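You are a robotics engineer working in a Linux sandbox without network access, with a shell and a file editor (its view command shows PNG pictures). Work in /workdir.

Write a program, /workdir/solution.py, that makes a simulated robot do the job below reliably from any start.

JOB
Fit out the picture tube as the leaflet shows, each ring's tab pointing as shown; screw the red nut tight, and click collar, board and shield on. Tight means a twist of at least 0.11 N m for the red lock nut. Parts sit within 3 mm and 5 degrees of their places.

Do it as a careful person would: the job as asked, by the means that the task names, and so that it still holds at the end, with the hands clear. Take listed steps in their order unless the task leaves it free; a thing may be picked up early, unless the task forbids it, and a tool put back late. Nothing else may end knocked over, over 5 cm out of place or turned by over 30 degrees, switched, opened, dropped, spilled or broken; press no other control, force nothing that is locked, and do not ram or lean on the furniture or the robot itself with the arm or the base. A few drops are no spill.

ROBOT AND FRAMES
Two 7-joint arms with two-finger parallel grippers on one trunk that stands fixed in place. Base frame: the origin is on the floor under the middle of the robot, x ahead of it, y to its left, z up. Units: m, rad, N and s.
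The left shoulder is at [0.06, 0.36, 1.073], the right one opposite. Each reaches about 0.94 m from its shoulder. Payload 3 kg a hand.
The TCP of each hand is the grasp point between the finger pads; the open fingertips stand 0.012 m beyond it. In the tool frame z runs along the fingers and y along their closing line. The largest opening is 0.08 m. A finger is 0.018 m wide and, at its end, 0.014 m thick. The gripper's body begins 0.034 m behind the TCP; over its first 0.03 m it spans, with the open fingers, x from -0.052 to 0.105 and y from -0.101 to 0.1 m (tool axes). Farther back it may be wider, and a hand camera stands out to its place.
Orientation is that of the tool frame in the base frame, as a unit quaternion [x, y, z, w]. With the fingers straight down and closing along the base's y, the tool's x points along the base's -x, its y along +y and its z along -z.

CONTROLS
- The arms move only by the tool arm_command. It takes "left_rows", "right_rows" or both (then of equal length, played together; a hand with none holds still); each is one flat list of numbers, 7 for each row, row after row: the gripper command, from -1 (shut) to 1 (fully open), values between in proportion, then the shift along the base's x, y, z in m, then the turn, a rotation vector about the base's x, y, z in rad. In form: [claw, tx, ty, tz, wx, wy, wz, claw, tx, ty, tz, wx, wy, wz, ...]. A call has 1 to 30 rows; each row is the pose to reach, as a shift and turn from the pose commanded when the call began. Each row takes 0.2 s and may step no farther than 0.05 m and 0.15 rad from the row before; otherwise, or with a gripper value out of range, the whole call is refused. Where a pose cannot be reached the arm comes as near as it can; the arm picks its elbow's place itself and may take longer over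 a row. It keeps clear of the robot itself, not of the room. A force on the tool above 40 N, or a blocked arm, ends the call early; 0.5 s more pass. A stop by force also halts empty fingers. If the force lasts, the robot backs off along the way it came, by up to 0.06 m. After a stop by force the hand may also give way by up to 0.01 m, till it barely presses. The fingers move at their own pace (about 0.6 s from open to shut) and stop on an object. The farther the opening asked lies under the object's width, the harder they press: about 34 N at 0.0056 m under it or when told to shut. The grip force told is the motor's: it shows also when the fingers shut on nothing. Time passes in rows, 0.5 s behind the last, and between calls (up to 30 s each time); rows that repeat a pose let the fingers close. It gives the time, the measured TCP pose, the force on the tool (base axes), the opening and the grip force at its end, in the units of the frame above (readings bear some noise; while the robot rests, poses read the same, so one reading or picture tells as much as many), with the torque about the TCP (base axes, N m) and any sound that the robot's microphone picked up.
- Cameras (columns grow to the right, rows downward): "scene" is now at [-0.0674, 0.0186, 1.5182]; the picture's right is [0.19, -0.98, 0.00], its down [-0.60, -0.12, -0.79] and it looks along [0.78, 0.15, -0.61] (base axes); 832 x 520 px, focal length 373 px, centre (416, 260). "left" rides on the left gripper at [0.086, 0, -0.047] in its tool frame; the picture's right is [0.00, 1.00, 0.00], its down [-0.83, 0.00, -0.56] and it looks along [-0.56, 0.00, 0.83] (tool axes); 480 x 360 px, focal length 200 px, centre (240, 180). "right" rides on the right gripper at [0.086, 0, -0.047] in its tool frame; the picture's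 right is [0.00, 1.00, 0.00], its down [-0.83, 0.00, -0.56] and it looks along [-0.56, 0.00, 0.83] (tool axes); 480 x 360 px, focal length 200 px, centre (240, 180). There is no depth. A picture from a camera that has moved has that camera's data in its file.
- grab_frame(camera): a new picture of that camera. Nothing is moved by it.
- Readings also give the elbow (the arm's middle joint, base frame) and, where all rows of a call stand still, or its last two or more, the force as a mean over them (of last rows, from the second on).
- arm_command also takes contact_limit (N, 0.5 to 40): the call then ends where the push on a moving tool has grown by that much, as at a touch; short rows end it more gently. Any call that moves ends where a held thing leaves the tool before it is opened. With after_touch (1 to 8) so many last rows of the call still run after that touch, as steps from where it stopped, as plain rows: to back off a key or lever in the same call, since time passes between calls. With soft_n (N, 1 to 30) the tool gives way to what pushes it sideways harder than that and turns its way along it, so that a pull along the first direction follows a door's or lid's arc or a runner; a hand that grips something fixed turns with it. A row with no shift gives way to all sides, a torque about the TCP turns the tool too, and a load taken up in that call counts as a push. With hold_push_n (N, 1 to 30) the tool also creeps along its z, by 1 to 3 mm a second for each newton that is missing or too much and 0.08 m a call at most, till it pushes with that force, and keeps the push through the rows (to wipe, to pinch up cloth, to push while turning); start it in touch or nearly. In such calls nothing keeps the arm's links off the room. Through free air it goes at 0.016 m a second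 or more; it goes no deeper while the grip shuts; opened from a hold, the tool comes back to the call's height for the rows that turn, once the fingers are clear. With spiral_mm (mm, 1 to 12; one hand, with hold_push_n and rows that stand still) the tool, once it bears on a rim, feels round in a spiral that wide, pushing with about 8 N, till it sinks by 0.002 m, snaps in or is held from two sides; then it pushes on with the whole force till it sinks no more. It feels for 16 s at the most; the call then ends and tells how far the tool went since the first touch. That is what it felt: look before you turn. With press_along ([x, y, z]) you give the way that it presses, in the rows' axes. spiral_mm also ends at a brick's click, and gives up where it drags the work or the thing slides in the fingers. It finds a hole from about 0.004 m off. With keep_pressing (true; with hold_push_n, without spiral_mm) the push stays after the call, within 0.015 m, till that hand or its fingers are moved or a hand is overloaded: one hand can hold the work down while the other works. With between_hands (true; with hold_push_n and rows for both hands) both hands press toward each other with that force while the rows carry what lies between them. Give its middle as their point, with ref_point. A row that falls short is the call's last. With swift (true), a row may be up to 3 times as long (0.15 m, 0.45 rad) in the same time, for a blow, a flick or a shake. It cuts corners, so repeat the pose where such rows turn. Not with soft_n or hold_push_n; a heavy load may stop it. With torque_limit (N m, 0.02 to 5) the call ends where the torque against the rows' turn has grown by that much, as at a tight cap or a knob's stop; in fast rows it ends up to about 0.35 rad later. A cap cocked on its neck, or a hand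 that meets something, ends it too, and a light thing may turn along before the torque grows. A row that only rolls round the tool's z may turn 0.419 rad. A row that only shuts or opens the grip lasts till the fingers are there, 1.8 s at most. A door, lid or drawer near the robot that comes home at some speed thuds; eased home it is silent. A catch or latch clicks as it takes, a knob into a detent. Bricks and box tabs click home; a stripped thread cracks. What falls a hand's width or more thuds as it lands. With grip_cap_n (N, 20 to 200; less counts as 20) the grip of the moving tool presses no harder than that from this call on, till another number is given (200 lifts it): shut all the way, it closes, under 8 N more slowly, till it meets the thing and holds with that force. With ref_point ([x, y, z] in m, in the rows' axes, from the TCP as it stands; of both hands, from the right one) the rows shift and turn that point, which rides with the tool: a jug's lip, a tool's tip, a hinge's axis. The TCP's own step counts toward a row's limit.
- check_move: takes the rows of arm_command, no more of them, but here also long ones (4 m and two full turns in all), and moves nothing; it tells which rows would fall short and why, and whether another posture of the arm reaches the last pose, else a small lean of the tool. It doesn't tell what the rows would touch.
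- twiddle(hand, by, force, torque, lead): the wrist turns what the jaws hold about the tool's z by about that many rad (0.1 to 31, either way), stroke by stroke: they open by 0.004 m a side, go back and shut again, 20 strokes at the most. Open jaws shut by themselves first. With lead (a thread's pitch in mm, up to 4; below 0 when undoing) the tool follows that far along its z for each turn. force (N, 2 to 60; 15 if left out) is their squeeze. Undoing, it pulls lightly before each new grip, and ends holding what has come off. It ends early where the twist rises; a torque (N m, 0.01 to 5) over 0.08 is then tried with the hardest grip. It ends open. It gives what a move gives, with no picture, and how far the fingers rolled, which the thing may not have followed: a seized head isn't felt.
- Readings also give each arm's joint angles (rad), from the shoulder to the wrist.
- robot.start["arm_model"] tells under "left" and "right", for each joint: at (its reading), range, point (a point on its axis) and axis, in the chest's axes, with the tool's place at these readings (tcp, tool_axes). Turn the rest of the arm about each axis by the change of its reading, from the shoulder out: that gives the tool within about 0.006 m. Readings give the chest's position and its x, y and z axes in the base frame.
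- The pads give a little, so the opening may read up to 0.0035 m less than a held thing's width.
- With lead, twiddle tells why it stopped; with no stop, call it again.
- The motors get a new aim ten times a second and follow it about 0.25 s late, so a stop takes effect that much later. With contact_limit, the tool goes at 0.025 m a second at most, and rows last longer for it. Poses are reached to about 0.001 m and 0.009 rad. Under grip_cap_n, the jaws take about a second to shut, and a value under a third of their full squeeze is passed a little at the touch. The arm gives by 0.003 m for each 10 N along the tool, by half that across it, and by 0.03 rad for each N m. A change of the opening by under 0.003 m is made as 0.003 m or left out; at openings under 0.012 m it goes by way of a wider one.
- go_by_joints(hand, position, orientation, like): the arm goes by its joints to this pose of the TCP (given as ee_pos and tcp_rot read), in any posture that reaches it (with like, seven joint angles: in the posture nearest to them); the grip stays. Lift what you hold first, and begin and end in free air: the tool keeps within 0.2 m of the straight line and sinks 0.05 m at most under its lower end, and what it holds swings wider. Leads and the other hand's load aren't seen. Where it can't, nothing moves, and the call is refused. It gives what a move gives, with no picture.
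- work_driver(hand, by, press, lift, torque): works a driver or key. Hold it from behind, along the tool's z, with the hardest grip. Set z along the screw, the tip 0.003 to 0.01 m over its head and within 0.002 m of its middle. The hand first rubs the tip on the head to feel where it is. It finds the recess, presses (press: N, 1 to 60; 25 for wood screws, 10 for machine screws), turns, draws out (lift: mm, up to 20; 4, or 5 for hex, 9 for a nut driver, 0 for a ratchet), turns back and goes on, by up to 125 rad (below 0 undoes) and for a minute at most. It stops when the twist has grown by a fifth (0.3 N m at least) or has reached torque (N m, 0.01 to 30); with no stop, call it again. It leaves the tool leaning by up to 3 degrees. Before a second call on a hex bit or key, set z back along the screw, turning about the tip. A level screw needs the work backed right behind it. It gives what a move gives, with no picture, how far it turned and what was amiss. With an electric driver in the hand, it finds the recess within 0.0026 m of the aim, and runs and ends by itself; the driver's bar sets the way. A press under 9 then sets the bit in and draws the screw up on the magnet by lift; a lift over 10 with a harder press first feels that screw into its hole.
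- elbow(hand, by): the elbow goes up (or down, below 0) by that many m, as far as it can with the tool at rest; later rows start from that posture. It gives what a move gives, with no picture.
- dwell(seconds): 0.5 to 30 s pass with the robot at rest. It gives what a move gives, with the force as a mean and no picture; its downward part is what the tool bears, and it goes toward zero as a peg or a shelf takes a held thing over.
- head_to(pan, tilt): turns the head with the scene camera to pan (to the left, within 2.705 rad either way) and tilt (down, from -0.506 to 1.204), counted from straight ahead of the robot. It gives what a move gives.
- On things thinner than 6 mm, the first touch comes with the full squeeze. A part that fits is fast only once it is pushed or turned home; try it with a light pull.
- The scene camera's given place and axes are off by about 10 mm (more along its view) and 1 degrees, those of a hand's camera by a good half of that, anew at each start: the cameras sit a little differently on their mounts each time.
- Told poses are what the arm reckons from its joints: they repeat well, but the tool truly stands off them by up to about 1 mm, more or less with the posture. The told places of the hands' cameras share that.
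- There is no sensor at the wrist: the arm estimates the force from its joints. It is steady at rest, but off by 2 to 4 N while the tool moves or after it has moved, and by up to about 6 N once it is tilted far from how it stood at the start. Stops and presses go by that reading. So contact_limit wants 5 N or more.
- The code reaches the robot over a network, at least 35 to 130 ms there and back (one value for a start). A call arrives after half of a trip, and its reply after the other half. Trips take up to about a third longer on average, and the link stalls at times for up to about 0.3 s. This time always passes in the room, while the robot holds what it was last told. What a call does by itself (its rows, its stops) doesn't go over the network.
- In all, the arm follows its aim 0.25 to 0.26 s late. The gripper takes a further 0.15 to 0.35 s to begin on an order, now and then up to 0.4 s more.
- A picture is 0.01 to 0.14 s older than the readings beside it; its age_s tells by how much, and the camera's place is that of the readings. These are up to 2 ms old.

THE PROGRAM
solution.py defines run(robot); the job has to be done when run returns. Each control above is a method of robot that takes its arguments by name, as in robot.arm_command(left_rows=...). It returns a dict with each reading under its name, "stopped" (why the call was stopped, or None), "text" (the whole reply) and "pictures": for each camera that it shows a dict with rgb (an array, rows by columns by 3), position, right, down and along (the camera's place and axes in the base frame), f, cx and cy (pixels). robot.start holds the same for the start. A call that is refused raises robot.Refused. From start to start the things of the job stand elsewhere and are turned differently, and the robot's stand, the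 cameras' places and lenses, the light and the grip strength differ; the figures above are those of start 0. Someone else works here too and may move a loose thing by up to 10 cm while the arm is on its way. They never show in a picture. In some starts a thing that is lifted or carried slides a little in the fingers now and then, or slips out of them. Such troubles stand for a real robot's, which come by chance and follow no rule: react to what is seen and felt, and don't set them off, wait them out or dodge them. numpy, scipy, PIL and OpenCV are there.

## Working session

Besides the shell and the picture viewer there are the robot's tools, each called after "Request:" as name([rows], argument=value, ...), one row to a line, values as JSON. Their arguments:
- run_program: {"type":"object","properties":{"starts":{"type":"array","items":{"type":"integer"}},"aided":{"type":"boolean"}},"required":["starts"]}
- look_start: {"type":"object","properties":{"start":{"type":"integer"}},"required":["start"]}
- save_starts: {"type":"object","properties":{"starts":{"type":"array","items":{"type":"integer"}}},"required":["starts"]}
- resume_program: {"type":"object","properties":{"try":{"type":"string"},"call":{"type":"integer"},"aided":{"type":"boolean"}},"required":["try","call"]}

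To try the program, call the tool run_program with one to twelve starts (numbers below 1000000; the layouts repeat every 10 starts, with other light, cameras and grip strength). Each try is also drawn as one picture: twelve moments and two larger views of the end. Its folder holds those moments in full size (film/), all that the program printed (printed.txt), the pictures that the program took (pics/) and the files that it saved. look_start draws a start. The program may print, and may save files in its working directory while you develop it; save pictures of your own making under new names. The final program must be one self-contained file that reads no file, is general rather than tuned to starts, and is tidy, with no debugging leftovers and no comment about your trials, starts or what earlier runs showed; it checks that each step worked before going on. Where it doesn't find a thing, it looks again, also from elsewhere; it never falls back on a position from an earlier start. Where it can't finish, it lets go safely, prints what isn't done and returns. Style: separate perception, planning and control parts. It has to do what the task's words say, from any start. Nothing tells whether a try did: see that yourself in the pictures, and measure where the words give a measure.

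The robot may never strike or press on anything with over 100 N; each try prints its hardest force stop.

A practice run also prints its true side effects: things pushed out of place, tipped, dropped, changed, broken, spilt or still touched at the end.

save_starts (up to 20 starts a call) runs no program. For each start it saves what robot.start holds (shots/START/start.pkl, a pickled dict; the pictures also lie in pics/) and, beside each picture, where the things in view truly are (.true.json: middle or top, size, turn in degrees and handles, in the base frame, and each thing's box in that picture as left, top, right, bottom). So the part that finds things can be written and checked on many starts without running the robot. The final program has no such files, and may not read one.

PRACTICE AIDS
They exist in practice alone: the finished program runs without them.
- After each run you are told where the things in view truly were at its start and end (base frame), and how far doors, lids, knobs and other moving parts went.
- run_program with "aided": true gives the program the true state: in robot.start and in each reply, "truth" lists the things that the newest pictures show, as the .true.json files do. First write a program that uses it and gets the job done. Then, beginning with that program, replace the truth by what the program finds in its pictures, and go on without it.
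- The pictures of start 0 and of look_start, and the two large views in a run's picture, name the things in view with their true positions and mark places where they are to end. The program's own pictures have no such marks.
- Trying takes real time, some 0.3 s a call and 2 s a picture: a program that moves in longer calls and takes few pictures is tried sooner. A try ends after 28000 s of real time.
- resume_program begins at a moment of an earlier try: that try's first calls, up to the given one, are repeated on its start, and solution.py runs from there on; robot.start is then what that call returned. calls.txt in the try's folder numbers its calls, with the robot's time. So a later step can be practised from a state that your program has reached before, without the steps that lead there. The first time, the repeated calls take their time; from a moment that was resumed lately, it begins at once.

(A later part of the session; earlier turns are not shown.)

```bash
cd /workdir; cat src/70_job.py
```

```text
# ======================================================================================
# The job
# ======================================================================================

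# Rounds of first views: the hand's turn outward, its lean, and how far ahead it goes.
FIRST_GLANCES = (((35, 25, 0.0), (0, 15, 0.06), (-35, 0, 0.03)),
                 ((-25, 25, 0.0), (15, 30, 0.04), (40, 0, 0.04)),
                 ((20, 10, -0.04), (0, 25, -0.02), (-20, 10, -0.04)))
# Where the cameras look in a survey: a point of the table (before its back edge, left of its
# middle), the turn of the view from the arm's direction, and its pitch from straight down.
STATIONS = {"right": ((0.36, -0.46, -40, 9), (0.26, -0.40, 10, 34), (0.40, -0.30, 40, 5), (0.29, -0.18, -10, 24)),
            "left": ((0.22, -0.02, 10, 24), (0.38, 0.02, -40, 5), (0.20, 0.21, -10, 34), (0.37, 0.26, 45, 9))}
NUT_TORQUE = 0.22  # N m: twice what counts as tight, too little to drag the rings round


class Job:
    """Fits the parts one by one, and looks before and after each step."""

    def __init__(self, robot):
        self.link = Link(robot)
        self.arms = [Arm(self.link, hand) for hand in HANDS]
        self.calibration = Calibration()
        self.scene = self.planner = None

    # Getting about and looking

    def look(self, arm):
        view = arm.view()
        self.calibration.correct(view)
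        return view

    def untwist(self, arm):
        joints = self.planner.untwisted(arm)
        if joints is not None:
            with contextlib.suppress(Failed):
                arm.take_posture(joints)

    def pass_to(self, arm, tool):
        """Takes an arm to a tool pose; an empty one goes in stages, between which its elbow is brought back up."""
        way = self.planner.way(arm, tool)
        if arm.load is not None:
            arm.travel(way)
            return
        self.untwist(arm)
        for stage in np.array_split(np.array(way), len(way) // 15 + 1):
            arm.travel(stage)
            self.untwist(arm)

    def go(self, arm, tool):
        """Takes an arm to a tool pose, with the other one out of the way."""
        for other in self.arms:
            if other is not arm:
                self.park(other)
        self.pass_to(arm, tool)

    def park(self, arm):
        """Swings an arm back to its own side, and then draws it in."""
        if not arm.parked:
            rest = self.planner.rest_pose(arm)
            self.pass_to(arm, shifted(rest, (0.13, 0, 0)))
            arm.move(rest)
            arm.parked = True

    def look_at(self, arm, point, distance, turn, pitch):
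        """A view of a point, in a list that is empty if the arm cannot get one."""
        tool = self.planner.viewpoint(arm, point, distance, arm.chain.bearing(point) + turn * DEG, pitch * DEG)
        if tool is None:
            return []
        try:
            self.go(arm, tool)
        except Failed:
            return []
        return [self.look(arm)]

    def nearest_arm(self, point):
        return min(self.arms, key=lambda arm: norm(point - arm.chain.shoulder))

    def tour(self, turn=0):
        """Views of the whole table."""
        table, views = self.scene.table, []
        for arm in self.arms[::-1]:
            for before, left, bearing, pitch in STATIONS[arm.hand]:
                point = apply(table.frame, np.array([table.half[0] - before, left, 0]))
                views += self.look_at(arm, point, 0.39, bearing + turn, pitch)
        return views

    def get_bearings(self):
        """Turns the hands about where they are till the cameras have shown the table; returns it."""
        calibration, starts = self.calibration, []
        for arm in self.arms:
            calibration.add(arm.view(self.link.robot.start["pictures"][arm.hand]))
            outward = (arm.aim[:3, 3] - arm.chain.shoulder) * [1, 1, 0]
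            starts.append(arm.aim[:3, 3] + 0.015 * UP - max(norm(outward) - 0.52, 0) * unit(outward))
        for glances in FIRST_GLANCES:
            for arm, start, side in zip(self.arms, starts, (1, -1)):
                for turn, lean, ahead in glances:
                    with contextlib.suppress(Failed):
                        arm.move(tool_pose(start + (ahead, 0, 0), side * turn * DEG, (0, lean * DEG)))
                        calibration.add(arm.view())
            table = calibration.solve() and find_table(calibration.views, calibration.points)
            if table:
                return table
        raise Failed("the table does not show in the pictures")

    def survey(self):
        """Finds how the cameras sit, the table, and all that is on it."""
        calibration = self.calibration
        self.scene = Scene(self.get_bearings())
        self.planner = Planner(self.scene, self.arms)
        for turn in (0, 25, -25):
            for view in self.tour(turn):
                calibration.add(view)
            calibration.solve()
            self.scene.table = find_table(calibration.views, calibration.points) or self.scene.table
            find_things(self.scene, self.scene.things, calibration.views, self.scene.table)
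            if not any(thing.lost for thing in self.scene.things):
                break
        if self.scene.tube.lost:
            raise Failed("the tube was not found")
        bodies = self.scene.others()
        leaflet = find_leaflet(calibration.views, calibration.points, self.scene.table, bodies)
        self.scene.fixtures = [leaflet] if leaflet else []
        self.scene.clutter = Clutter(calibration.views, self.scene.table, bodies + self.scene.fixtures)

    def find(self, thing):
        """Looks for a lost thing: on the tube and round its last place first, then all over the table."""
        scene = self.scene
        if thing.frame is not None:
            place = thing.frame[:3, 3]
            if thing.seat is not None and norm((place - scene.tube.frame[:3, 3])[:2]) < 0.05:
                self.inspect(self.nearest_arm(place), thing)
            if thing.lost:
                area = scene.table.around(place, 0.16)
                views = [view for turn, pitch in ((-35, 15), (35, 25))
                         for view in self.look_at(self.nearest_arm(place), area.frame[:3, 3], 0.3, turn, pitch)]
                review(scene, views, area)
        for turn in (0, 30, -30):
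            if thing.lost:
                review(scene, self.tour(turn), scene.table)
        if thing.lost:
            raise Missing(f"the {thing.kind.name} was not found")

    def gauge_tube(self):
        """Measures the tube closely from three sides."""
        top = apply(self.scene.tube.frame, 0.17 * UP)
        for _ in range(2):
            if self.scene.tube.lost:
                self.find(self.scene.tube)
            views = [view for turn in (60, 0, -60) for view in self.look_at(self.nearest_arm(top), top, 0.19, turn, 34)]
            track_tube(self.scene, views, 3 * MM)
            if not self.scene.tube.lost:
                self.scene.table.frame[2, 3] = self.scene.tube.frame[2, 3]
                return
        raise Failed("the tube does not show where it stood")

    # Taking and setting down

    def hover(self, arm, part, target, opening):
        """Goes to just over the tool pose `target`, and measures the part from two sides on the way."""
        arm.opening, views = opening, []
        for tool in self.planner.glances(arm, part, target, opening):
            self.go(arm, tool)
            views.append(self.look(arm))
        confirm(self.scene, part, views)

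    def approach(self, part, plan_for):
        """Hovers over a part till the pictures bear out the plan that `plan_for` makes; returns that plan."""
        plan, target = None, None
        for _ in range(6):
            if part.lost:
                self.find(part)
            if plan is None or not self.planner.still_good(part, plan):
                plan = plan_for(part)
            if plan is None:
                return None
            wanted = plan.start(self.planner.resting(part))
            if target is not None and close(wanted, target, 12 * MM, 20 * DEG) and not plan.arm.parked:
                return plan
            target = wanted
            self.hover(plan.arm, part, target, plan.opening)
            if part.lost:
                plan = target = None
        raise Failed(f"the {part.kind.name} does not show clearly enough to be taken")

    def take(self, part, plan):
        """Grips a part from the hover over it, and lifts it."""
        arm, grasp, scene = plan.arm, plan.grasp, self.scene
        frame = self.planner.resting(part)
        target = plan.start(frame)
        tips = apply(target, fingertips(arm.opening))
        room = (tips[:, 2] - scene.floor(tips)).min()
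        arm.move(raised(target, 0.025))
        arm.settle(arm.aim)
        by_touch = room < 2.5 * MM
        touched = arm.sink(target[2, 3], (room + 4 * MM) * by_touch)
        if touched and arm.height > target[2, 3] + 2.5 * MM:
            part.misses.append(grasp)
            raise Failed(f"the fingers met something on the way to the {part.kind.name}")
        if touched and by_touch:
            frame = raised(frame, arm.height + room - target[2, 3])
            arm.move(raised(arm.aim, max(room, 0.5 * MM)))
        arm.set_fingers(0)
        if not -5 * MM < arm.gap - grasp.width < 2.5 * MM:
            part.misses.append(grasp)
            arm.set_fingers(grasp.opening)
            raise Failed(f"the fingers did not close on the {part.kind.name}")
        arm.load, arm.taken_at, part.views = part, arm.aim, []
        arm.grip = squared(inverse(arm.tool) @ frame, grasp, part.kind)
        arm.move(raised(arm.aim, 0.012), 0.006)
        arm.move(raised(arm.aim, 0.035), 0.02)
        self.check_grip(arm, self.look(arm))

    def check_grip(self, arm, view):
        grip = held_pose(self.scene, arm.load, arm.grip, view)
        if grip is not None:
            arm.grip = grip
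        arm.load.frame = arm.tool @ arm.grip

    def let_go(self, arm):
        """Opens the fingers a little and lifts the hand off the part."""
        part = arm.load
        part.frame = arm.tool @ arm.grip
        arm.set_fingers(min(arm.gap + 12 * MM, 80 * MM))
        self.back_off(arm)

    def back_off(self, arm):
        arm.move(raised(arm.aim, 0.045), 0.015)

    def set_down(self, arm, goal):
        """Puts the held part down at a free spot."""
        part = arm.load
        self.go(arm, raised(goal, 0.03) @ inverse(arm.grip))
        self.check_grip(arm, self.look(arm))
        arm.move(raised(goal, 0.018) @ inverse(arm.grip))
        arm.sink(arm.aim[2, 3] - 0.018, 0.01)
        arm.move(raised(arm.aim, 0.3 * MM))
        self.let_go(arm)
        part.frame = placed_at(part.frame, np.r_[part.frame[:2, 3], goal[2, 3]])

    def drag(self, part, plan):
        """Slides a part under the shut fingertips, from the hover over it."""
        arm, start = plan.arm, plan.start(self.planner.resting(part))
        arm.move(raised(start, 0.02))
        arm.set_fingers(0)
        if arm.sink(start[2, 3], 8 * MM) and arm.height < start[2, 3] + 6 * MM:
            site = apply(arm.aim @ inverse(plan.press), np.zeros(3))
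            shares = np.linspace(0, 1, np.clip(int(norm(plan.shift) / (5 * MM)), 8, 25) + 1)
            arm.press(8, [plan.tool(site, share) for share in (0, 0, *shares, 1, 1)])
            part.frame = shifted(part.frame, plan.shift)
        part.lost, part.views = True, []
        self.back_off(arm)

    def carry_off(self, part, plan):
        if isinstance(plan, Drag):
            self.drag(part, plan)
        else:
            self.take(part, plan)
            self.set_down(plan.arm, plan.goal)

    def clear(self, part):
        """Takes away what lies on a part."""
        for _ in range(4):
            for other in self.scene.burdens(part)[:1]:
                plan = self.approach(other, lambda other: self.planner.shifting(other, part))
                if plan:
                    self.carry_off(other, plan)

    def bring_near(self, part):
        """Shifts a part till an arm can take it straight to its seat; returns that plan, with the arm over the part."""
        for _ in range(6):
            plan = self.approach(part, self.planner.next_move)
            if plan is None:
                break
            if plan.fits:
                return plan
            self.carry_off(part, plan)
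        part.lost = True
        raise Failed(f"the {part.kind.name} is out of reach")

    def lay_ready(self, part):
        """Brings a part within reach ahead of its turn."""
        if part.lost or not self.planner.fitting(part):
            self.bring_near(part)

    # Fitting

    def line_up(self, arm, turn):
        """Holds the part over its seat, turned by the pose `turn`; returns the tool pose at which to let go."""
        part, planner = arm.load, self.planner
        goal = self.scene.seat_of(part) @ turn
        height = planner.hover_height(part.kind, goal)
        self.go(arm, raised(goal, height) @ inverse(planner.carried(part, arm.grip)))
        view = self.look(arm)
        self.check_grip(arm, view)
        track_tube(self.scene, [view], 1 * MM)
        if self.scene.tube.lost:
            raise Failed("the tube does not show where it stood")
        goal, tool = self.scene.seat_of(part) @ turn, inverse(planner.carried(part, arm.grip))
        release = planner.release_pose(part.kind, goal, tool)
        if not planner.feasible(arm, release):
            raise Failed(f"the {part.kind.name} sits badly in the fingers")
        arm.settle(raised(goal, height - 5 * MM) @ tool)
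        return release

    def put_on(self, arm, release):
        """Lowers the held part over the neck, and pushes if it is to click; returns whether it went on."""
        kind, level = arm.load.kind, release[2, 3]

        def stuck():
            arm.sink(level, 0 if kind in (SPACER, *RINGS) else 4 * MM)
            return kind is not COIL and arm.height > level + LATEST_TOUCH.get(kind, 5 * MM)
        if stuck():
            arm.press(15 if kind in CLICKING else 8, spiral_mm=4)
            if kind not in CLICKING:
                return not stuck()
        if kind not in CLICKING:
            return True
        if not self.link.clicked:
            arm.press(29)
        return self.link.clicked or arm.height < level + 5 * MM

    def press_home(self, arm):
        """Lets go of a part that slides in the fingers instead of clicking, and pushes on its top."""
        part = arm.load
        part.frame = placed_at(arm.tool @ arm.grip, np.r_[(arm.tool @ arm.grip)[:2, 3], self.scene.seat_of(part)[2, 3]])
        yaw, lean = yaw_and_lean(arm.aim)
        top = part.frame[:3, 3] + UP * FLAT_TOPS.get(part.kind, part.kind.height)
        tool = shifted(press_pose(yaw, np.round(lean, 1)), top)
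        arm.set_fingers(arm.gap + 12 * MM)
        arm.settle(raised(tool, 0.012))
        arm.set_fingers(PAST_NECK if part.kind is COLLAR else 0)
        arm.sink(tool[2, 3], 4 * MM)
        arm.press(30)
        self.back_off(arm)

    def bring(self, part):
        """Takes a part from where it lies to its seat; returns the arm that did it."""
        self.clear(part)
        plan = self.bring_near(part)
        turn = upright((0, 0, 0), yaw_of(inverse(self.scene.seat_of(part)) @ plan.goal))
        self.take(part, plan)
        for _ in range(3):
            if self.put_on(plan.arm, self.line_up(plan.arm, turn)):
                if part.kind in CLICKING and not self.link.clicked:
                    self.press_home(plan.arm)
                else:
                    self.let_go(plan.arm)
                return plan.arm
            self.back_off(plan.arm)
        raise Failed(f"the {part.kind.name} does not go on")

    def turn_tab(self, ring):
        """Sweeps the tab of a ring on the sleeve toward its place; returns the arm that did it."""
        seat = self.scene.seat_of(ring)
        off = wrap(yaw_of(ring.frame) - yaw_of(seat))
        arm, tool = self.planner.pinch(ring, seat @ upright((0, 0, 0), off - np.clip(off, -22 * DEG, 22 * DEG)))
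        arm.opening = PINCH_OPENING
        self.go(arm, raised(tool, 0.05))
        arm.settle(raised(tool, 0.03))
        if not arm.sink(tool[2, 3]):
            arm.set_fingers(0)
            arm.set_fingers(20 * MM)
        self.back_off(arm)
        return arm

    def centre(self, coil):
        """Slides the coil to the middle of the tube's base; returns the arm that did it."""
        plan = self.planner.centring(coil)
        plan.arm.opening = plan.opening
        self.go(plan.arm, raised(plan.start(coil.frame), 0.045))
        self.drag(coil, plan)
        return plan.arm

    def tighten(self, nut):
        """Screws the nut down the sleeve till it is tight; returns the arm that did it."""
        arm, tool = self.planner.wrench(nut)
        arm.opening = 52 * MM
        self.go(arm, raised(tool, 0.045))
        track_tube(self.scene, [self.look(arm)], 1 * MM)
        tool = placed_at(tool, np.r_[self.scene.tube.frame[:2, 3], tool[2, 3]])
        arm.settle(raised(tool, 0.035))
        if arm.sink(tool[2, 3]):
            raise Failed("the fingers did not get round the nut")
        if not any(arm.twist(14, NUT_TORQUE) for _ in range(3)):
            raise Failed("the nut does not get tight")
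        self.back_off(arm)
        return arm

    def inspect(self, arm, part):
        """Looks where a part has ended up on the tube; returns whether that is its place.

        At first it has to be well within what is allowed; after some mending, just within will do.
        """
        scene, seat, views = self.scene, part.seat, [self.look(arm)]
        if part.kind.period == np.pi and abs(wrap(yaw_of(part.frame) - yaw_of(scene.seat_of(part)))) > np.pi / 2:
            seat = seat @ upright((0, 0, 0), np.pi)
        limit = min(0.6 + 0.1 * part.inspections, 1.0)
        part.inspections += 1
        for turn in (-45, 45, None):
            goal = scene.tube.frame @ seat
            frame = fitted_pose(scene, part, goal, views)
            track_tube(scene, views, 1.5 * MM, [Body(part.kind, goal if frame is None else frame)])
            off = np.inf if frame is None or scene.tube.lost else misfit(part, frame, scene.tube.frame @ seat)
            if turn is None or off < 0.8 * limit:
                break
            views += self.look_at(arm, goal[:3, 3], 0.12 + 1.5 * part.kind.radius, turn, 40)
        part.lost = frame is None
        if frame is not None:
            part.frame, part.views = frame, views
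        return off < limit

    def attempt(self, part):
        """One try to fit a part, or to mend how it sits."""
        if part.kind in CLICKING and self.link.clicked:
            return
        if self.scene.tube.lost:
            self.gauge_tube()
        if part.lost:
            self.find(part)
        height = self.scene.height_on_neck(part)
        if part.kind is COIL and height < 5 * MM:
            arm = self.centre(part)
        elif part.kind in RINGS and height < 3 * MM:
            arm = self.turn_tab(part)
        elif part.kind is NUT and height < 9 * MM:
            arm = self.tighten(part)
        else:
            arm = self.bring(part)
            if part.kind is NUT:
                arm = self.tighten(part)
        if part.kind in CLICKING and not self.link.clicked:
            part.lost = True
            raise Failed(f"the {part.kind.name} does not click")
        if part.kind not in CLICKING and not self.inspect(arm, part):
            raise Failed(f"the {part.kind.name} is not in its place")

    def recover(self):
        """Frees the hands after a step that failed."""
        for arm in self.arms:
            if not arm.parked:
                arm.follow(line(arm.aim, raised(arm.aim, 0.04), 0.01))
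            if arm.load is not None:
                self.set_down(arm, self.planner.spot_for_load(arm))

    def persist(self, step, part, tries):
        """Tries a step till it works; returns the last trouble if it never does."""
        last = None
        for _ in range(tries):
            try:
                if last:
                    self.recover()
                return step(part)
            except TROUBLES as trouble:
                last = trouble
                if isinstance(trouble, Missing):
                    break
        with contextlib.suppress(*TROUBLES):
            self.recover()
        return last

    def run(self):
        self.survey()
        self.gauge_tube()
        board = next(part for part in self.scene.parts if part.kind is BOARD)
        for part in self.scene.parts:
            self.link.clicked = False
            trouble = self.persist(self.attempt, part, 8)
            if trouble:
                raise trouble
            self.scene.mount(part)
            if part.kind in (COIL, YOKE):  # while the neck is bare, the hands get past it more easily
                self.persist(self.lay_ready, board, 2)

    def withdraw(self):
        """Lets go of anything that is still held, once it is borne, and takes the hands away."""
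        for arm in self.arms:
            with contextlib.suppress(*TROUBLES):
                if arm.load is not None:
                    arm.sink(self.scene.table.level)
                    self.let_go(arm)
                if self.planner:
                    self.park(arm)


def run(robot):
    job = Job(robot)
    try:
        job.run()
    except TROUBLES as trouble:
        left = [part.kind for part in job.scene.loose] if job.scene else [kind for kind, _ in LEAFLET]
        print(f"Stopped: {trouble}. Not fitted: {', '.join(kind.name for kind in left)}.")
    job.withdraw()
```

```bash
cd /workdir; cat src/52_grasps.py src/54_planner.py
```

```text
class Grasp:
    """A way to hold a part; `tool` is the tool's pose in the part's frame.

    The pads meet the part at `site`, `depth` beyond the tool point (both in mm), the camera lies
    opposite to the bearing `yaw`, and the hand leans by `lean` about the closing line.
    """

    def __init__(self, site, yaw, lean, depth, width, cost=0.0):
        self.site, self.yaw, self.lean, self.width = np.array(site) * MM, yaw * DEG, lean * DEG, width * MM
        self.tool = tool_pose(self.site, self.yaw, (0, self.lean)) @ pose((0, 0, -depth * MM))
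        self.opening = min(self.width + 14 * MM, 80 * MM)
        self.cost = cost + (lean / 25) ** 2

    def likeness(self, other):
        """1 for the same grasp, a half for one that closes along the same line, else 0."""
        alike = abs(wrap(self.yaw - other.yaw, np.pi)) < 25 * DEG and norm(self.site - other.site) < 15 * MM
        return (alike + (self is other)) / 2


def round_grasps(kind, height, depths, width, leans, step=15):
    """Grasps from all sides but that of a tab; the first of the depths is the best."""
    yaws = [yaw for yaw in range(0, 360, step) if kind not in RINGS or abs(wrap(yaw, 180)) <= 45]
    return [Grasp((0, 0, height), yaw, lean, depth, width, 0.5 * rank)
            for yaw in yaws for lean in leans for rank, depth in enumerate(depths)]


def flat_grasps(height, depths, sizes, offsets, leans, lean_cost=0):
    """Grasps across either side of a rectangle, at its middle or off it."""
    grasps = []
    for yaw, offset in itertools.product((0, 90, 180, 270), offsets):
        length, width = np.roll(sizes, yaw // 90)
        site = apply(upright(UP * height, yaw * DEG), np.array([offset, 0, 0]))
        cost = abs(offset) / 15 + 0.3 * (length < width)
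        grasps += [Grasp(site, yaw, lean, depth, width, cost + 0.5 * rank + lean_cost * bool(lean))
                   for lean in leans for rank, depth in enumerate(depths)]
    return grasps


def coil_grasps():
    """Grasps across the wire, off the middle of a side so that the palm passes the neck."""
    sides = [(side + sign * offset, cost) for side, offsets, cost in
             ((0, (30, 36), 0), (180, (30, 36), 0), (90, (25,), 1.5), (270, (25,), 1.5)) for offset in offsets for sign in (-1, 1)]
    bearings, costs = np.transpose(sides)
    return [Grasp(point / MM, np.arctan2(way[1], way[0]) / DEG + flip, 0, 7.8, 10, cost)
            for point, way, cost in zip(*COIL.shape[0].line(bearings * DEG), costs) for flip in (0, 180)]


@functools.lru_cache(maxsize=None)
def grasps_for(kind, fitting):
    """The grasps with which a kind of part can be fitted, or else those that can shift it."""
    steep = (0, -15, 15, -25, 25, -35, 35, -42, 42, -49, 49)
    slight = (0, -10, 10, -18, 18, -25, 25, -32, 32)
    if kind is COIL:
        return coil_grasps()
    if kind is YOKE and fitting:
        grasps = round_grasps(kind, 70, (7, 10.5), 28.6, (0, -10, 10))
        return [grasp for grasp in grasps if abs(wrap(grasp.yaw - np.pi)) < 50 * DEG]
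    if kind is YOKE:
        return round_grasps(kind, 66, (4,), 28.6, steep[:5]) + round_grasps(kind, 66, (4,), 28.6, (*steep[5:], -56, -63), 5)
    if kind is BOARD and fitting:
        return flat_grasps(13.75, (3, 6, 8.5), (66, 56), (0,), (0, -18, 18), 3)
    if kind is BOARD:
        return flat_grasps(13.75, (3, 6, 8.5), (66, 56), (0, -12, 12, -20, 20), steep)
    if kind is SHIELD:
        return flat_grasps(9, (7, 9), (27.6, 37.6), (0,), (0, -18, 18) if fitting else slight, 3 * fitting)
    if kind is COLLAR and fitting:  # the fingertips have to stay clear of the nut
        return [grasp for lean in slight[:5] for grasp in round_grasps(kind, 4.5, (10.3 + abs(lean) / 14,), 31.4, (lean,))]
    if kind is COLLAR:
        return round_grasps(kind, 4.5, (9, 10.5), 31.4, slight)
    if kind is NUT:
        return round_grasps(kind, 4.5, (7, 9), 39.4, slight)
    return round_grasps(kind, 2.1, (9.4, 10.6), 2 * kind.shape[0].radii[0] / MM, slight)


PINCH_OPENING = 40 * MM


def fingertips(gap):
    """The corners of the fingertips in the tool frame."""
    return np.array([(x, side * (gap / 2 + y), FINGERTIP)
                     for x in (-9 * MM, 9 * MM) for y in (0, 14 * MM) for side in (-1, 1)])


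def squared(grip, grasp, kind):
    """A part's pose in the tool frame as the shut fingers leave it: centred, and flat against the pads."""
    wanted = inverse(grasp.tool)
    site = apply(grip, grasp.site)
    if kind not in RINGS:
        grip = wanted
    return shifted(grip, site * [1, 0, 1] - apply(grip, grasp.site))


class Transfer:
    """A plan to take a part with an arm and a grasp, and to bring it to the pose `goal` (its seat if it `fits`)."""

    def __init__(self, arm, grasp, goal, fits, cost):
        self.arm, self.grasp, self.goal, self.fits, self.cost = arm, grasp, goal, fits, cost
        self.opening = grasp.opening

    def start(self, frame):
        return frame @ self.grasp.tool


def press_pose(yaw, lean):
    """The pose of the shut hand with the lowest part of its fingertips at the origin."""
    tool = tool_pose((0, 0, 0), yaw, lean)
    return tool @ pose((*np.sign(tool[2, :2].round(6)) * (8 * MM, 12 * MM), -FINGERTIP))


PRESSES = np.array([press_pose(yaw * DEG, np.array([side, lean]) * DEG) for yaw in range(0, 360, 10)
                    for lean in (-56, -42, -28, -14, 0, 14, 28, 35, 42, 49, 56, 63) for side in range(-40, 41, 8)])


class Drag:
    """A plan to slide a part under the shut fingertips, which press on `site` (in its frame) and `turn` on the way."""

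    fits, opening = False, 14 * MM

    def __init__(self, arm, site, press, shift, turn, cost):
        self.arm, self.site, self.press, self.shift, self.turn, self.cost = arm, site, press, shift, turn, cost

    def start(self, frame):
        return self.tool(apply(frame, self.site), 0)

    def tool(self, point, share):
        """The tool pose after a share of the way from `point`."""
        return upright(point + share * self.shift, share * self.turn) @ self.press


def line(start, end, step=0.04, winding=0):
    """The rows from one tool pose to another; `winding` adds full turns to the shortest way round."""
    (yaw, lean), (end_yaw, end_lean) = yaw_and_lean(start), yaw_and_lean(end)
    shift, turn = end[:3, 3] - start[:3, 3], wrap(end_yaw - yaw) + 2 * np.pi * winding
    count = int(max(norm(shift) / step, np.hypot(1.05 * turn, norm(end_lean - lean)) / 0.14)) + 1
    return [tool_pose(start[:3, 3] + k * shift, yaw + k * turn, lean + k * (end_lean - lean))
            for k in np.arange(1, count + 1) / count]


class Planner:
    """Chooses grasps, viewpoints and ways that keep the arms in reach and clear of the scene."""

    def __init__(self, scene, arms):
        self.scene, self.arms = scene, arms

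    def clearances(self, centres, radii, without=None):
        """For each row of spheres, how far each sphere stays over the floor and from all else."""
        points = centres.reshape(-1, 3)
        over = (points[:, 2] - self.scene.floor(points)).reshape(centres.shape[:2]) - radii
        apart = self.scene.distance(points, without, np.tile(radii, len(centres)) + 0.03)
        return over, apart.reshape(centres.shape[:2]) - radii

    def rest_pose(self, arm):
        """Where an idle hand waits."""
        return tool_pose(np.r_[arm.chain.shoulder[:2] + (0.34, 0), self.scene.table.level + 0.33])

    def rate(self, arm, tools, gaps, without=None, lifts=(0.0, 0.05), costs=0.0, most=150):
        """The cost of each tool pose with the way up from it; infinite if out of reach or in collision.

        Only the `most` poses that are easiest to reach are looked at closely.
        """
        tools = np.asarray(tools)
        costs, gaps = np.array(np.broadcast_to(costs, len(tools))), np.broadcast_to(gaps, len(tools))
        wrists = tools[:, :3, 3] - 0.2 * tools[:, :3, 2]
        costs[norm(wrists - arm.chain.shoulder) > 0.82] = np.inf
        for other in self.arms:
            costs[(norm(wrists[:, :2] - self.rest_pose(other)[:2, 3]) < 0.3) & (other is not arm)] = np.inf
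        wanted = np.where(Chain.RADII > 0.02, 20 * MM, 7 * MM)
        for lift in lifts:
            chosen = np.flatnonzero(np.isfinite(costs))
            if len(chosen):
                joints, strain = arm.chain.solve(raised(tools[chosen], lift))
                costs[chosen] += strain / len(lifts)
                best = np.argsort(costs[chosen])[:most]
                costs[np.delete(chosen, best)] = np.inf
                chosen, joints = chosen[best], joints[best]
                over, apart = self.clearances(arm.chain.spheres(joints, gaps[chosen]), Chain.RADII, without)
                crowding = 3 * np.maximum(1 - apart / wanted, 0).max(1) ** 2
                clear = (apart.min(1) > 0.7 * MM) & ((over - 3 * MM * (Chain.RADII > 0)).min(1) > -0.3 * MM)
                costs[chosen] += np.where(clear, crowding, np.inf)
        return costs

    def resting(self, part):
        """A part's pose, lifted out of the floor if it was seen slightly too low."""
        skin = np.r_[apply(part.frame, part.kind.skin), [part.frame[:3, 3]]]
        return raised(part.frame, np.clip((self.scene.floor(skin) - skin[:, 2]).max(), 0, 4 * MM))

    def release_pose(self, kind, goal, grasp_tool):
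        """The tool pose at which a part bound for its seat `goal` is let go."""
        tool = goal @ grasp_tool
        lowest = self.scene.tube.frame[2, 3] + (0.087 if kind is COIL else LOWEST_OVER_NECK)
        if kind is NUT:
            tool = raised(tool, self.scene.tube.frame[2, 3] + THREAD_START - goal[2, 3])
        return raised(tool, max(lowest - tool[2, 3], 0))

    def hover_height(self, kind, seat):
        """How far over its seat a part is lined up."""
        top = self.scene.tube.frame[2, 3] + self.scene.tube.kind.height
        return top - seat[2, 3] + {COIL: 0.055, YOKE: 0.02}.get(kind, 0.012)

    def _transfers(self, arm, part, goals, fitting, goal_costs=0.0):
        """The ways in which an arm can bring a part to one of the `goals`."""
        frame, grasps = self.resting(part), grasps_for(part.kind, fitting)
        costs = [grasp.cost + 2.5 * sum(map(grasp.likeness, part.misses)) for grasp in grasps]
        costs = self.rate(arm, [frame @ grasp.tool for grasp in grasps], [grasp.opening for grasp in grasps],
                          part, costs=costs, most=400)
        best = [i for i in np.argsort(costs)[:60 if fitting else 14] if np.isfinite(costs[i])]
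        pairs = list(itertools.product([grasps[i] for i in best], goals))
        if not pairs:
            return []
        costs = np.add.outer(costs[best] + 0.4 * arm.parked, np.broadcast_to(goal_costs, len(goals))).ravel()
        costs += [0.15 * abs(wrap(yaw_of(goal) - yaw_of(frame))) for _, goal in pairs]
        tools = [self.release_pose(part.kind, goal, grasp.tool) if fitting else goal @ grasp.tool for grasp, goal in pairs]
        lift = self.hover_height(part.kind, goals[0]) + 0.015 if fitting else 0.05  # with some reach to spare
        lift -= tools[0][2, 3] - (goals[0] @ pairs[0][0].tool)[2, 3]
        gaps = [grasp.width + 6 * MM if fitting else grasp.opening for grasp, _ in pairs]
        costs = self.rate(arm, tools, gaps, part, (0.0, lift), costs, most=300)
        return [Transfer(arm, *pair, fitting, cost) for pair, cost in zip(pairs, costs) if np.isfinite(cost)]

    def fitting(self, part):
        """The best transfer of a part straight to its seat, or None."""
        turns = np.arange(0, 2 * np.pi - 0.01, part.kind.period or 20 * DEG)
        goals = [self.scene.seat_of(part) @ upright((0, 0, 0), turn) for turn in turns]
        transfers = [transfer for arm in self.arms for transfer in self._transfers(arm, part, goals, True)]
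        return min(transfers, key=lambda transfer: transfer.cost, default=None)

    def free_spots(self, arm, part):
        """Poses on the table or the ring board at which an arm may set a part down, and their costs."""
        table, radius = self.scene.table, part.kind.radius
        points = apply(table.frame, np.array(list(itertools.product(*(spread(-h, h, 0.01) for h in table.half), [0]))))
        points = points[(table.inset(points) > radius + 0.02) & (apply(inverse(table.frame), points)[:, 0] < 0.06 - radius)]
        points[:, 2] = self.scene.floor(points)
        rim = [self.scene.floor(points + (radius + 3 * MM) * heading(angle)) for angle in np.arange(8) * np.pi / 4]
        room = self.scene.distance(points + 6 * MM * UP, part) - radius
        fitter = min(self.arms, key=lambda other: norm(self.scene.tube.frame[:3, 3] - other.chain.shoulder))
        stretch, own = (norm(points[:, :2] - some.chain.shoulder[:2]) for some in (fitter, arm))
        costs = (2 * np.maximum(1 - room / 0.05, 0) ** 2 + 2 * norm(points - part.frame[:3, 3])
                 + 40 * np.maximum(stretch - 0.74, 0) + 10 * np.maximum(own - 0.76, 0))
        costs[(np.abs(rim - points[:, 2]).max(0) > MM) | (room < 6 * MM) | (stretch > 0.79) | (own > 0.88)] = np.inf
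        spots = []
        while len(spots) < 24 and np.isfinite(costs.min()):
            best = costs.argmin()
            spots.append((points[best] + MM * UP, costs[best]))
            costs[norm(points - points[best]) < 0.025] = np.inf
        turns = yaw_of(part.frame) + np.arange(12) * 30 * DEG
        return [upright(point, turn) for point, _ in spots for turn in turns], [cost for _, cost in spots for _ in turns]

    def shifting(self, part, sake=None):
        """The best transfer of a part to a free spot from where it can be fitted, or None.

        It may be shifted for the `sake` of another part, which then has to be free for fitting.
        """
        transfers = []
        for arm in self.arms:
            goals, costs = self.free_spots(arm, part)
            transfers += self._transfers(arm, part, goals, False, costs)
        frame, tried, found = part.frame, [], []
        for transfer in sorted(transfers, key=lambda transfer: transfer.cost):
            if len(tried) < (8 if found else 40) and not any(transfer.goal is goal for goal in tried):
                tried.append(transfer.goal)
                part.frame = transfer.goal
                sequel = self.fitting(sake or part)
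                if sequel:
                    found.append((transfer.cost + sequel.cost, len(found), transfer))
        part.frame = frame
        return min(found)[2] if found else None

    def awkwardness(self, part, points):
        """How hard a part would be to take at these points of the table: far off, or hemmed in."""
        stretch = np.min([norm(points[:, :2] - arm.chain.shoulder[:2]) for arm in self.arms], 0)
        room = self.scene.distance(points + 0.055 * UP, part, 0.2)
        return 30 * np.maximum(stretch - 0.74, 0) + 8 * np.maximum(1 - room / 0.13, 0) ** 2

    def dragging(self, part):
        """A Drag that brings a flat part to an easier place, or None."""
        if part.kind not in FLAT_TOPS:
            return None
        foot = np.r_[part.frame[:2, 3], self.scene.table.level]
        shifts = np.array([length * heading(bearing * DEG)
                           for length in (0.02, 0.035, 0.05, 0.07, 0.1, 0.13) for bearing in range(0, 360, 12)])
        track = foot + np.multiply.outer(np.linspace(0, 1, 14), shifts)
        gain = self.awkwardness(part, foot[None]) - self.awkwardness(part, track[-1])
        points, skin = track.reshape(-1, 3), part.kind.skin
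        for room, wanted in ((self.scene.distance(points + 12 * MM * UP, part), 0.9 * part.kind.radius),
                             (self.scene.off_plates(points), norm(skin[skin[:, 2] < PLATE, :2]).max() + 5 * MM)):
            squeeze = np.maximum(min(wanted, room[0]) - room.reshape(track.shape[:2]).min(0), 0) / wanted
            gain -= np.where(squeeze < 0.4, 12 * squeeze ** 2, np.inf)
        useful = (gain > 0.3) & (self.scene.table.inset(track[-1]) > part.kind.radius)
        frame, found = self.resting(part), []
        top = apply(frame, UP * FLAT_TOPS[part.kind])
        sites = apply(inverse(frame), top - 4 * MM * unit(shifts))  # behind the middle, lest the part tip
        slant = 2 * (1 + PRESSES[:, 2, 2])
        for arm in self.arms:
            starts = self.rate(arm, shifted(PRESSES, top), 0.0, part, (0.0, 0.04), slant, most=1500)
            drags = [Drag(arm, sites[j], PRESSES[i], shifts[j], turn * DEG, starts[i] - 2 * gain[j] + abs(turn) / 60)
                     for i in np.argsort(starts)[:8] if np.isfinite(starts[i])
                     for j in np.flatnonzero(useful) for turn in (0, -20, 20, -40, 40)]
            for share in (1.0, 0.5, 0.25, 0.75, 0.0):
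                if drags:
                    tools = [drag.tool(apply(frame, drag.site), share) for drag in drags]
                    for drag, cost in zip(drags, self.rate(arm, tools, 0.0, part, (0.0,), most=3000)):
                        drag.cost += cost / 2
                    drags = [drag for drag in drags if np.isfinite(drag.cost)]
            found += drags
        return min(found, key=lambda drag: drag.cost, default=None)

    def centring(self, coil):
        """A Drag that slides the coil to the middle of the tube's base, pressing where it sticks out."""
        shift = (self.scene.seat_of(coil) - coil.frame)[:3, 3] * [1, 1, 0]
        drags = []
        for site, along in zip(*COIL.shape[0].line(np.arange(0, 360, 10) * DEG)):
            outward = coil.frame[:3, :3] @ np.cross(along, UP)
            askew = 1 + unit(coil.frame[:3, :3] @ (site * [1, 1, 0])) @ unit(shift)
            for lean, side in itertools.product((10, 20, 30), (1, -1)):
                press = tool_pose((0, 0, 0), np.arctan2(*(side * outward[1::-1])), (0, side * lean * DEG))
                press = press @ pose((-side * 4 * MM, 0, -FINGERTIP - COIL.shape[0].radius))
                drags += [Drag(arm, site, press, shift, 0.0, 6 * askew + lean / 30) for arm in self.arms]
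        for arm in self.arms:
            mine = [drag for drag in drags if drag.arm is arm]
            for drag, cost in zip(mine, self.rate(arm, [drag.start(coil.frame) for drag in mine], Drag.opening, coil)):
                drag.cost += cost
        best = min(drags, key=lambda drag: drag.cost)
        if np.isinf(best.cost):
            raise Failed("no hand gets at the coil")
        return best

    def next_move(self, part):
        """The plan that brings a part to its seat, or else nearer to being fitted; None if there is none."""
        plan = self.fitting(part) or self.shifting(part)
        if plan is None or not plan.fits and plan.cost > 6:
            return self.dragging(part) or plan
        return plan

    def still_good(self, part, plan):
        """Whether a plan can be carried out with the part where it is now known to lie."""
        gap = 0.0 if isinstance(plan, Drag) else plan.opening
        return self.rate(plan.arm, [plan.start(self.resting(part))], gap, part, (0.0, 0.04))[0] < max(plan.cost, 3) + 1

    def spot_for_load(self, arm):
        """A free pose on the table for the part that an arm holds, or else the one that it came from."""
        goals, costs = self.free_spots(arm, arm.load)
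        if goals:
            tools = np.array(goals) @ inverse(arm.grip)
            costs = self.rate(arm, tools, arm.gap + 12 * MM, arm.load, (2 * MM, 0.04), costs)
            if np.isfinite(costs.min()):
                return goals[costs.argmin()]
        return arm.taken_at @ arm.grip

    def feasible(self, arm, tool):
        """Whether an arm can bring what it holds to a tool pose, if only just."""
        joints, strain = arm.chain.solve(tool[None])
        apart = self.clearances(arm.chain.spheres(joints, arm.gap), Chain.RADII, arm.load)[1]
        return np.isfinite(strain[0]) and apart.min() > -3 * MM

    @staticmethod
    def carried(part, grip):
        """The grip to reckon with in placing a part: the coil is left to droop, as it levels out on landing."""
        if part.kind is not COIL:
            return grip
        level = pose(turn=(0, np.pi, 0))
        site = apply(inverse(grip), 7.8 * MM * UP)
        levelled = level @ upright(-7.8 * MM * UP, yaw_of(level @ grip)) @ pose(-site)
        return shifted(levelled, apply(grip - levelled, 5 * MM * UP) * [1, 1, 0])

    def wrench(self, nut):
        """The arm and the upright tool pose with which the nut is turned."""
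        point = apply(self.scene.tube.frame, UP * (LOWEST_OVER_NECK + 4 * MM))
        arm = min(self.arms, key=lambda arm: norm(point - arm.chain.shoulder))
        tools = np.array([tool_pose(point, yaw * DEG) for yaw in range(0, 360, 15)])
        roll = arm.chain.solve(tools)[0][:, 6] - (arm.chain.low[6] + arm.chain.high[6]) / 2
        costs = self.rate(arm, tools, 52 * MM, nut, costs=np.abs(roll))
        if np.isinf(costs.min()):
            raise Failed("no hand gets round the nut")
        return arm, tools[costs.argmin()]

    def pinch(self, ring, frame):
        """The arm and the tool pose whose fingers, in shutting, sweep a ring's tab to where `frame` has it."""
        grasps = [Grasp((32, 0, 2.1), yaw, lean, 9.4, 9.5) for yaw in (0, 180) for lean in range(-40, 41, 8)]
        options = []
        for arm in self.arms:
            costs = self.rate(arm, [frame @ grasp.tool for grasp in grasps], PINCH_OPENING, ring,
                              costs=[grasp.cost + 0.4 * arm.parked for grasp in grasps])
            options.append((costs.min(), arm, frame @ grasps[costs.argmin()].tool))
        cost, arm, tool = min(options, key=lambda option: option[0])
        if np.isinf(cost):
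            raise Failed(f"no hand gets at the tab of the {ring.kind.name}")
        return arm, tool

    def glances(self, arm, part, target, gap):
        """The poses from which a part is looked at on the way to a tool pose; the last lies right over that."""
        options = list(itertools.product((-35, 35, -20, 20, 0), (0.085, 0.06)))
        tools = [nudged(target, np.r_[UP * height, UP * turn * DEG]) for turn, height in options]
        costs = self.rate(arm, tools, gap, None, (0.0,), [-abs(turn) / 35 - 10 * height for turn, height in options])
        return [tools[costs.argmin()]] * bool(np.isfinite(costs.min())) + [raised(target, 0.04)]

    def viewpoint(self, arm, point, distance, bearing, pitch):
        """A tool pose from which the camera sees a point, as near as may be to the wish.

        The camera is to look along `bearing`, `pitch` away from straight down.
        """
        camera = arm.mount
        changes = np.array(list(itertools.product(np.arange(-6, 6) * 30, (-10, 0, 12, 24), (1, 1.2, 1.45, 1.75))))
        tools = []
        for turn, flatter, farther in changes:
            tool = tool_pose(point, bearing + turn * DEG, (0, np.arccos(camera[2, 2]) - pitch - flatter * DEG))
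            tools.append(tool @ pose(-camera[:3, 3] - distance * farther * camera[:3, 2]))
        costs = np.abs(changes[:, 0]) / 40 + np.abs(changes[:, 1]) / 25 + 3 * (changes[:, 2] - 1)
        costs = self.rate(arm, tools, arm.gap, arm.load, (-0.015, 0.02), costs, most=200)
        return tools[costs.argmin()] if np.isfinite(costs.min()) else None

    def untwisted(self, arm):
        """The posture with the elbow up, if the arm's elbow has swung aside and there is room to bring it back."""
        joints, strain = arm.chain.solve(arm.aim[None])
        path = np.linspace(arm.joints, joints[0], 5)
        spheres = arm.chain.spheres(path, arm.gap)
        room = np.minimum(*self.clearances(spheres, Chain.RADII))[:, :-1].min()
        swung = norm(spheres[0, -1] - spheres[-1, -1]) > 0.03
        return joints[0] if swung and room > 8 * MM and np.isfinite(strain[0]) and np.ptp(path, 0).max() < 1.2 else None

    def _load_points(self, arm):
        """Points of the held part in the tool frame, also as they would hang if it drooped."""
        if arm.load is None:
            return np.zeros((0, 3))
        skin = arm.load.kind.skin
        points = apply(arm.grip, skin[::len(skin) // 50 + 1])
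        return np.r_[points, points + np.outer(0.25 * norm(points[:, :2]), UP)]

    def _way_cost(self, arm, tools):
        """The cost of a way (the first pose is its start); infinite if it is blocked."""
        tools = np.array(tools)
        joints, strain = arm.chain.solve(tools)
        stretch = norm(tools[:3, :3, 3] - 0.2 * tools[:3, :3, 2] - arm.chain.shoulder)
        strain[:3] = np.where(np.isinf(strain[:3]) & (stretch <= max(stretch[0], 0.7)), 0, strain[:3])
        if np.isinf(strain).any() or np.abs(np.diff(joints, axis=0)).max() > 0.7:
            return np.inf
        load = self._load_points(arm)
        centres = np.concatenate([arm.chain.spheres(joints, max(arm.gap, arm.opening)),
                                  load @ tools[:, :3, :3].transpose(0, 2, 1) + tools[:, None, :3, 3]], 1)
        radii = np.r_[Chain.RADII, np.zeros(len(load))]
        clear = np.minimum(*self.clearances(centres, radii, arm.load)).min(1)
        for other in self.arms:
            if other is not arm:
                theirs = other.chain.spheres(other.joints[None], other.gap)[0]
                apart = norm(centres[:, radii > 0.01, None] - theirs[Chain.RADII > 0.01]) - Chain.RADII[Chain.RADII > 0.01]
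                clear = np.minimum(clear, (apart.min(2) - radii[radii > 0.01]).min(1) - 0.02)
        steps = np.arange(len(clear))
        ends = np.minimum(clear[0] + 4 * MM * steps, clear[-1] + 4 * MM * steps[::-1])
        if (clear < np.minimum(12 * MM, ends - 6 * MM)).any():
            return np.inf
        cost = len(tools) + 12 * (np.maximum(1 - clear / 0.03, 0) ** 2).sum() + 0.5 * strain.sum()
        if arm.load is not None:  # what may slip is carried over the table, well within its edges
            cost += 60 * np.maximum(0.1 - self.scene.table.inset((tools @ arm.grip)[:, :3, 3]), 0).sum()
        return cost

    def _detour(self, arm, tool, height, pull, side=0.0, rise=1.0, lean=1.0):
        """Two stops that lead away from a tool pose.

        The first lies the share `rise` of the way up to `height` over the table.  The second lies at
        that height, drawn in toward the shoulder and to the `side`, with that share of the lean.
        """
        climb = max(self.scene.table.level + height - tool[2, 3], 0)
        inward = unit((arm.chain.shoulder - tool[:3, 3]) * [1, 1, 0])
        tools = shifted(np.tile(raised(tool, rise * climb), (10, 1, 1)), np.outer(np.arange(10) * 0.02, inward))
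        first = tools[np.argmin(arm.chain.solve(tools)[1] + 0.3 * np.arange(10))]
        position = first[:3, 3] + (1 - rise) * climb * UP + pull * inward + side * np.cross(UP, inward)
        yaw, tilt = yaw_and_lean(tool)
        return [first, tool_pose(position, yaw, lean * tilt)]

    def way(self, arm, goal):
        """Rows that take an arm from where it is to a tool pose through free air."""
        start = arm.aim
        joints = arm.chain.solve(np.array([start, goal]))[0]
        turn = wrap(yaw_and_lean(goal)[0] - yaw_and_lean(start)[0])
        winding = round((np.diff(joints[:, 0] - joints[:, 6])[0] * arm.chain.axes[0, 2] - turn) / (2 * np.pi))
        plain = [[option] * 2 for option in itertools.product((0.0, 0.12, 0.2, 0.27, 0.33, 0.39), (0.0, 0.1))]
        random = np.random.default_rng(0).uniform((0.1, -0.03, -0.12, 0, 0), (0.42, 0.2, 0.12, 1, 1), (400, 2, 5))
        best, best_cost = None, np.inf
        for number, (leave, arrive) in enumerate([*plain, *random]):
            if best and number % 40 == len(plain) and best_cost < len(best) + 0.2 * number + 12:
                break
            stops = [start, *self._detour(arm, start, *leave), *self._detour(arm, goal, *arrive)[::-1], goal]
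            rows = [row for leg, (first, second) in enumerate(zip(stops, stops[1:]))
                    if leg == 2 or norm(step_between(first, second)) > 1e-6
                    for row in line(first, second, winding=winding * (leg == 2))]
            cost = self._way_cost(arm, [start, *rows]) if len(rows) < best_cost else np.inf
            if cost < best_cost:
                best, best_cost = rows, cost
        if best is None:
            raise Failed(f"the {arm.hand} arm has no free way")
        return best
```

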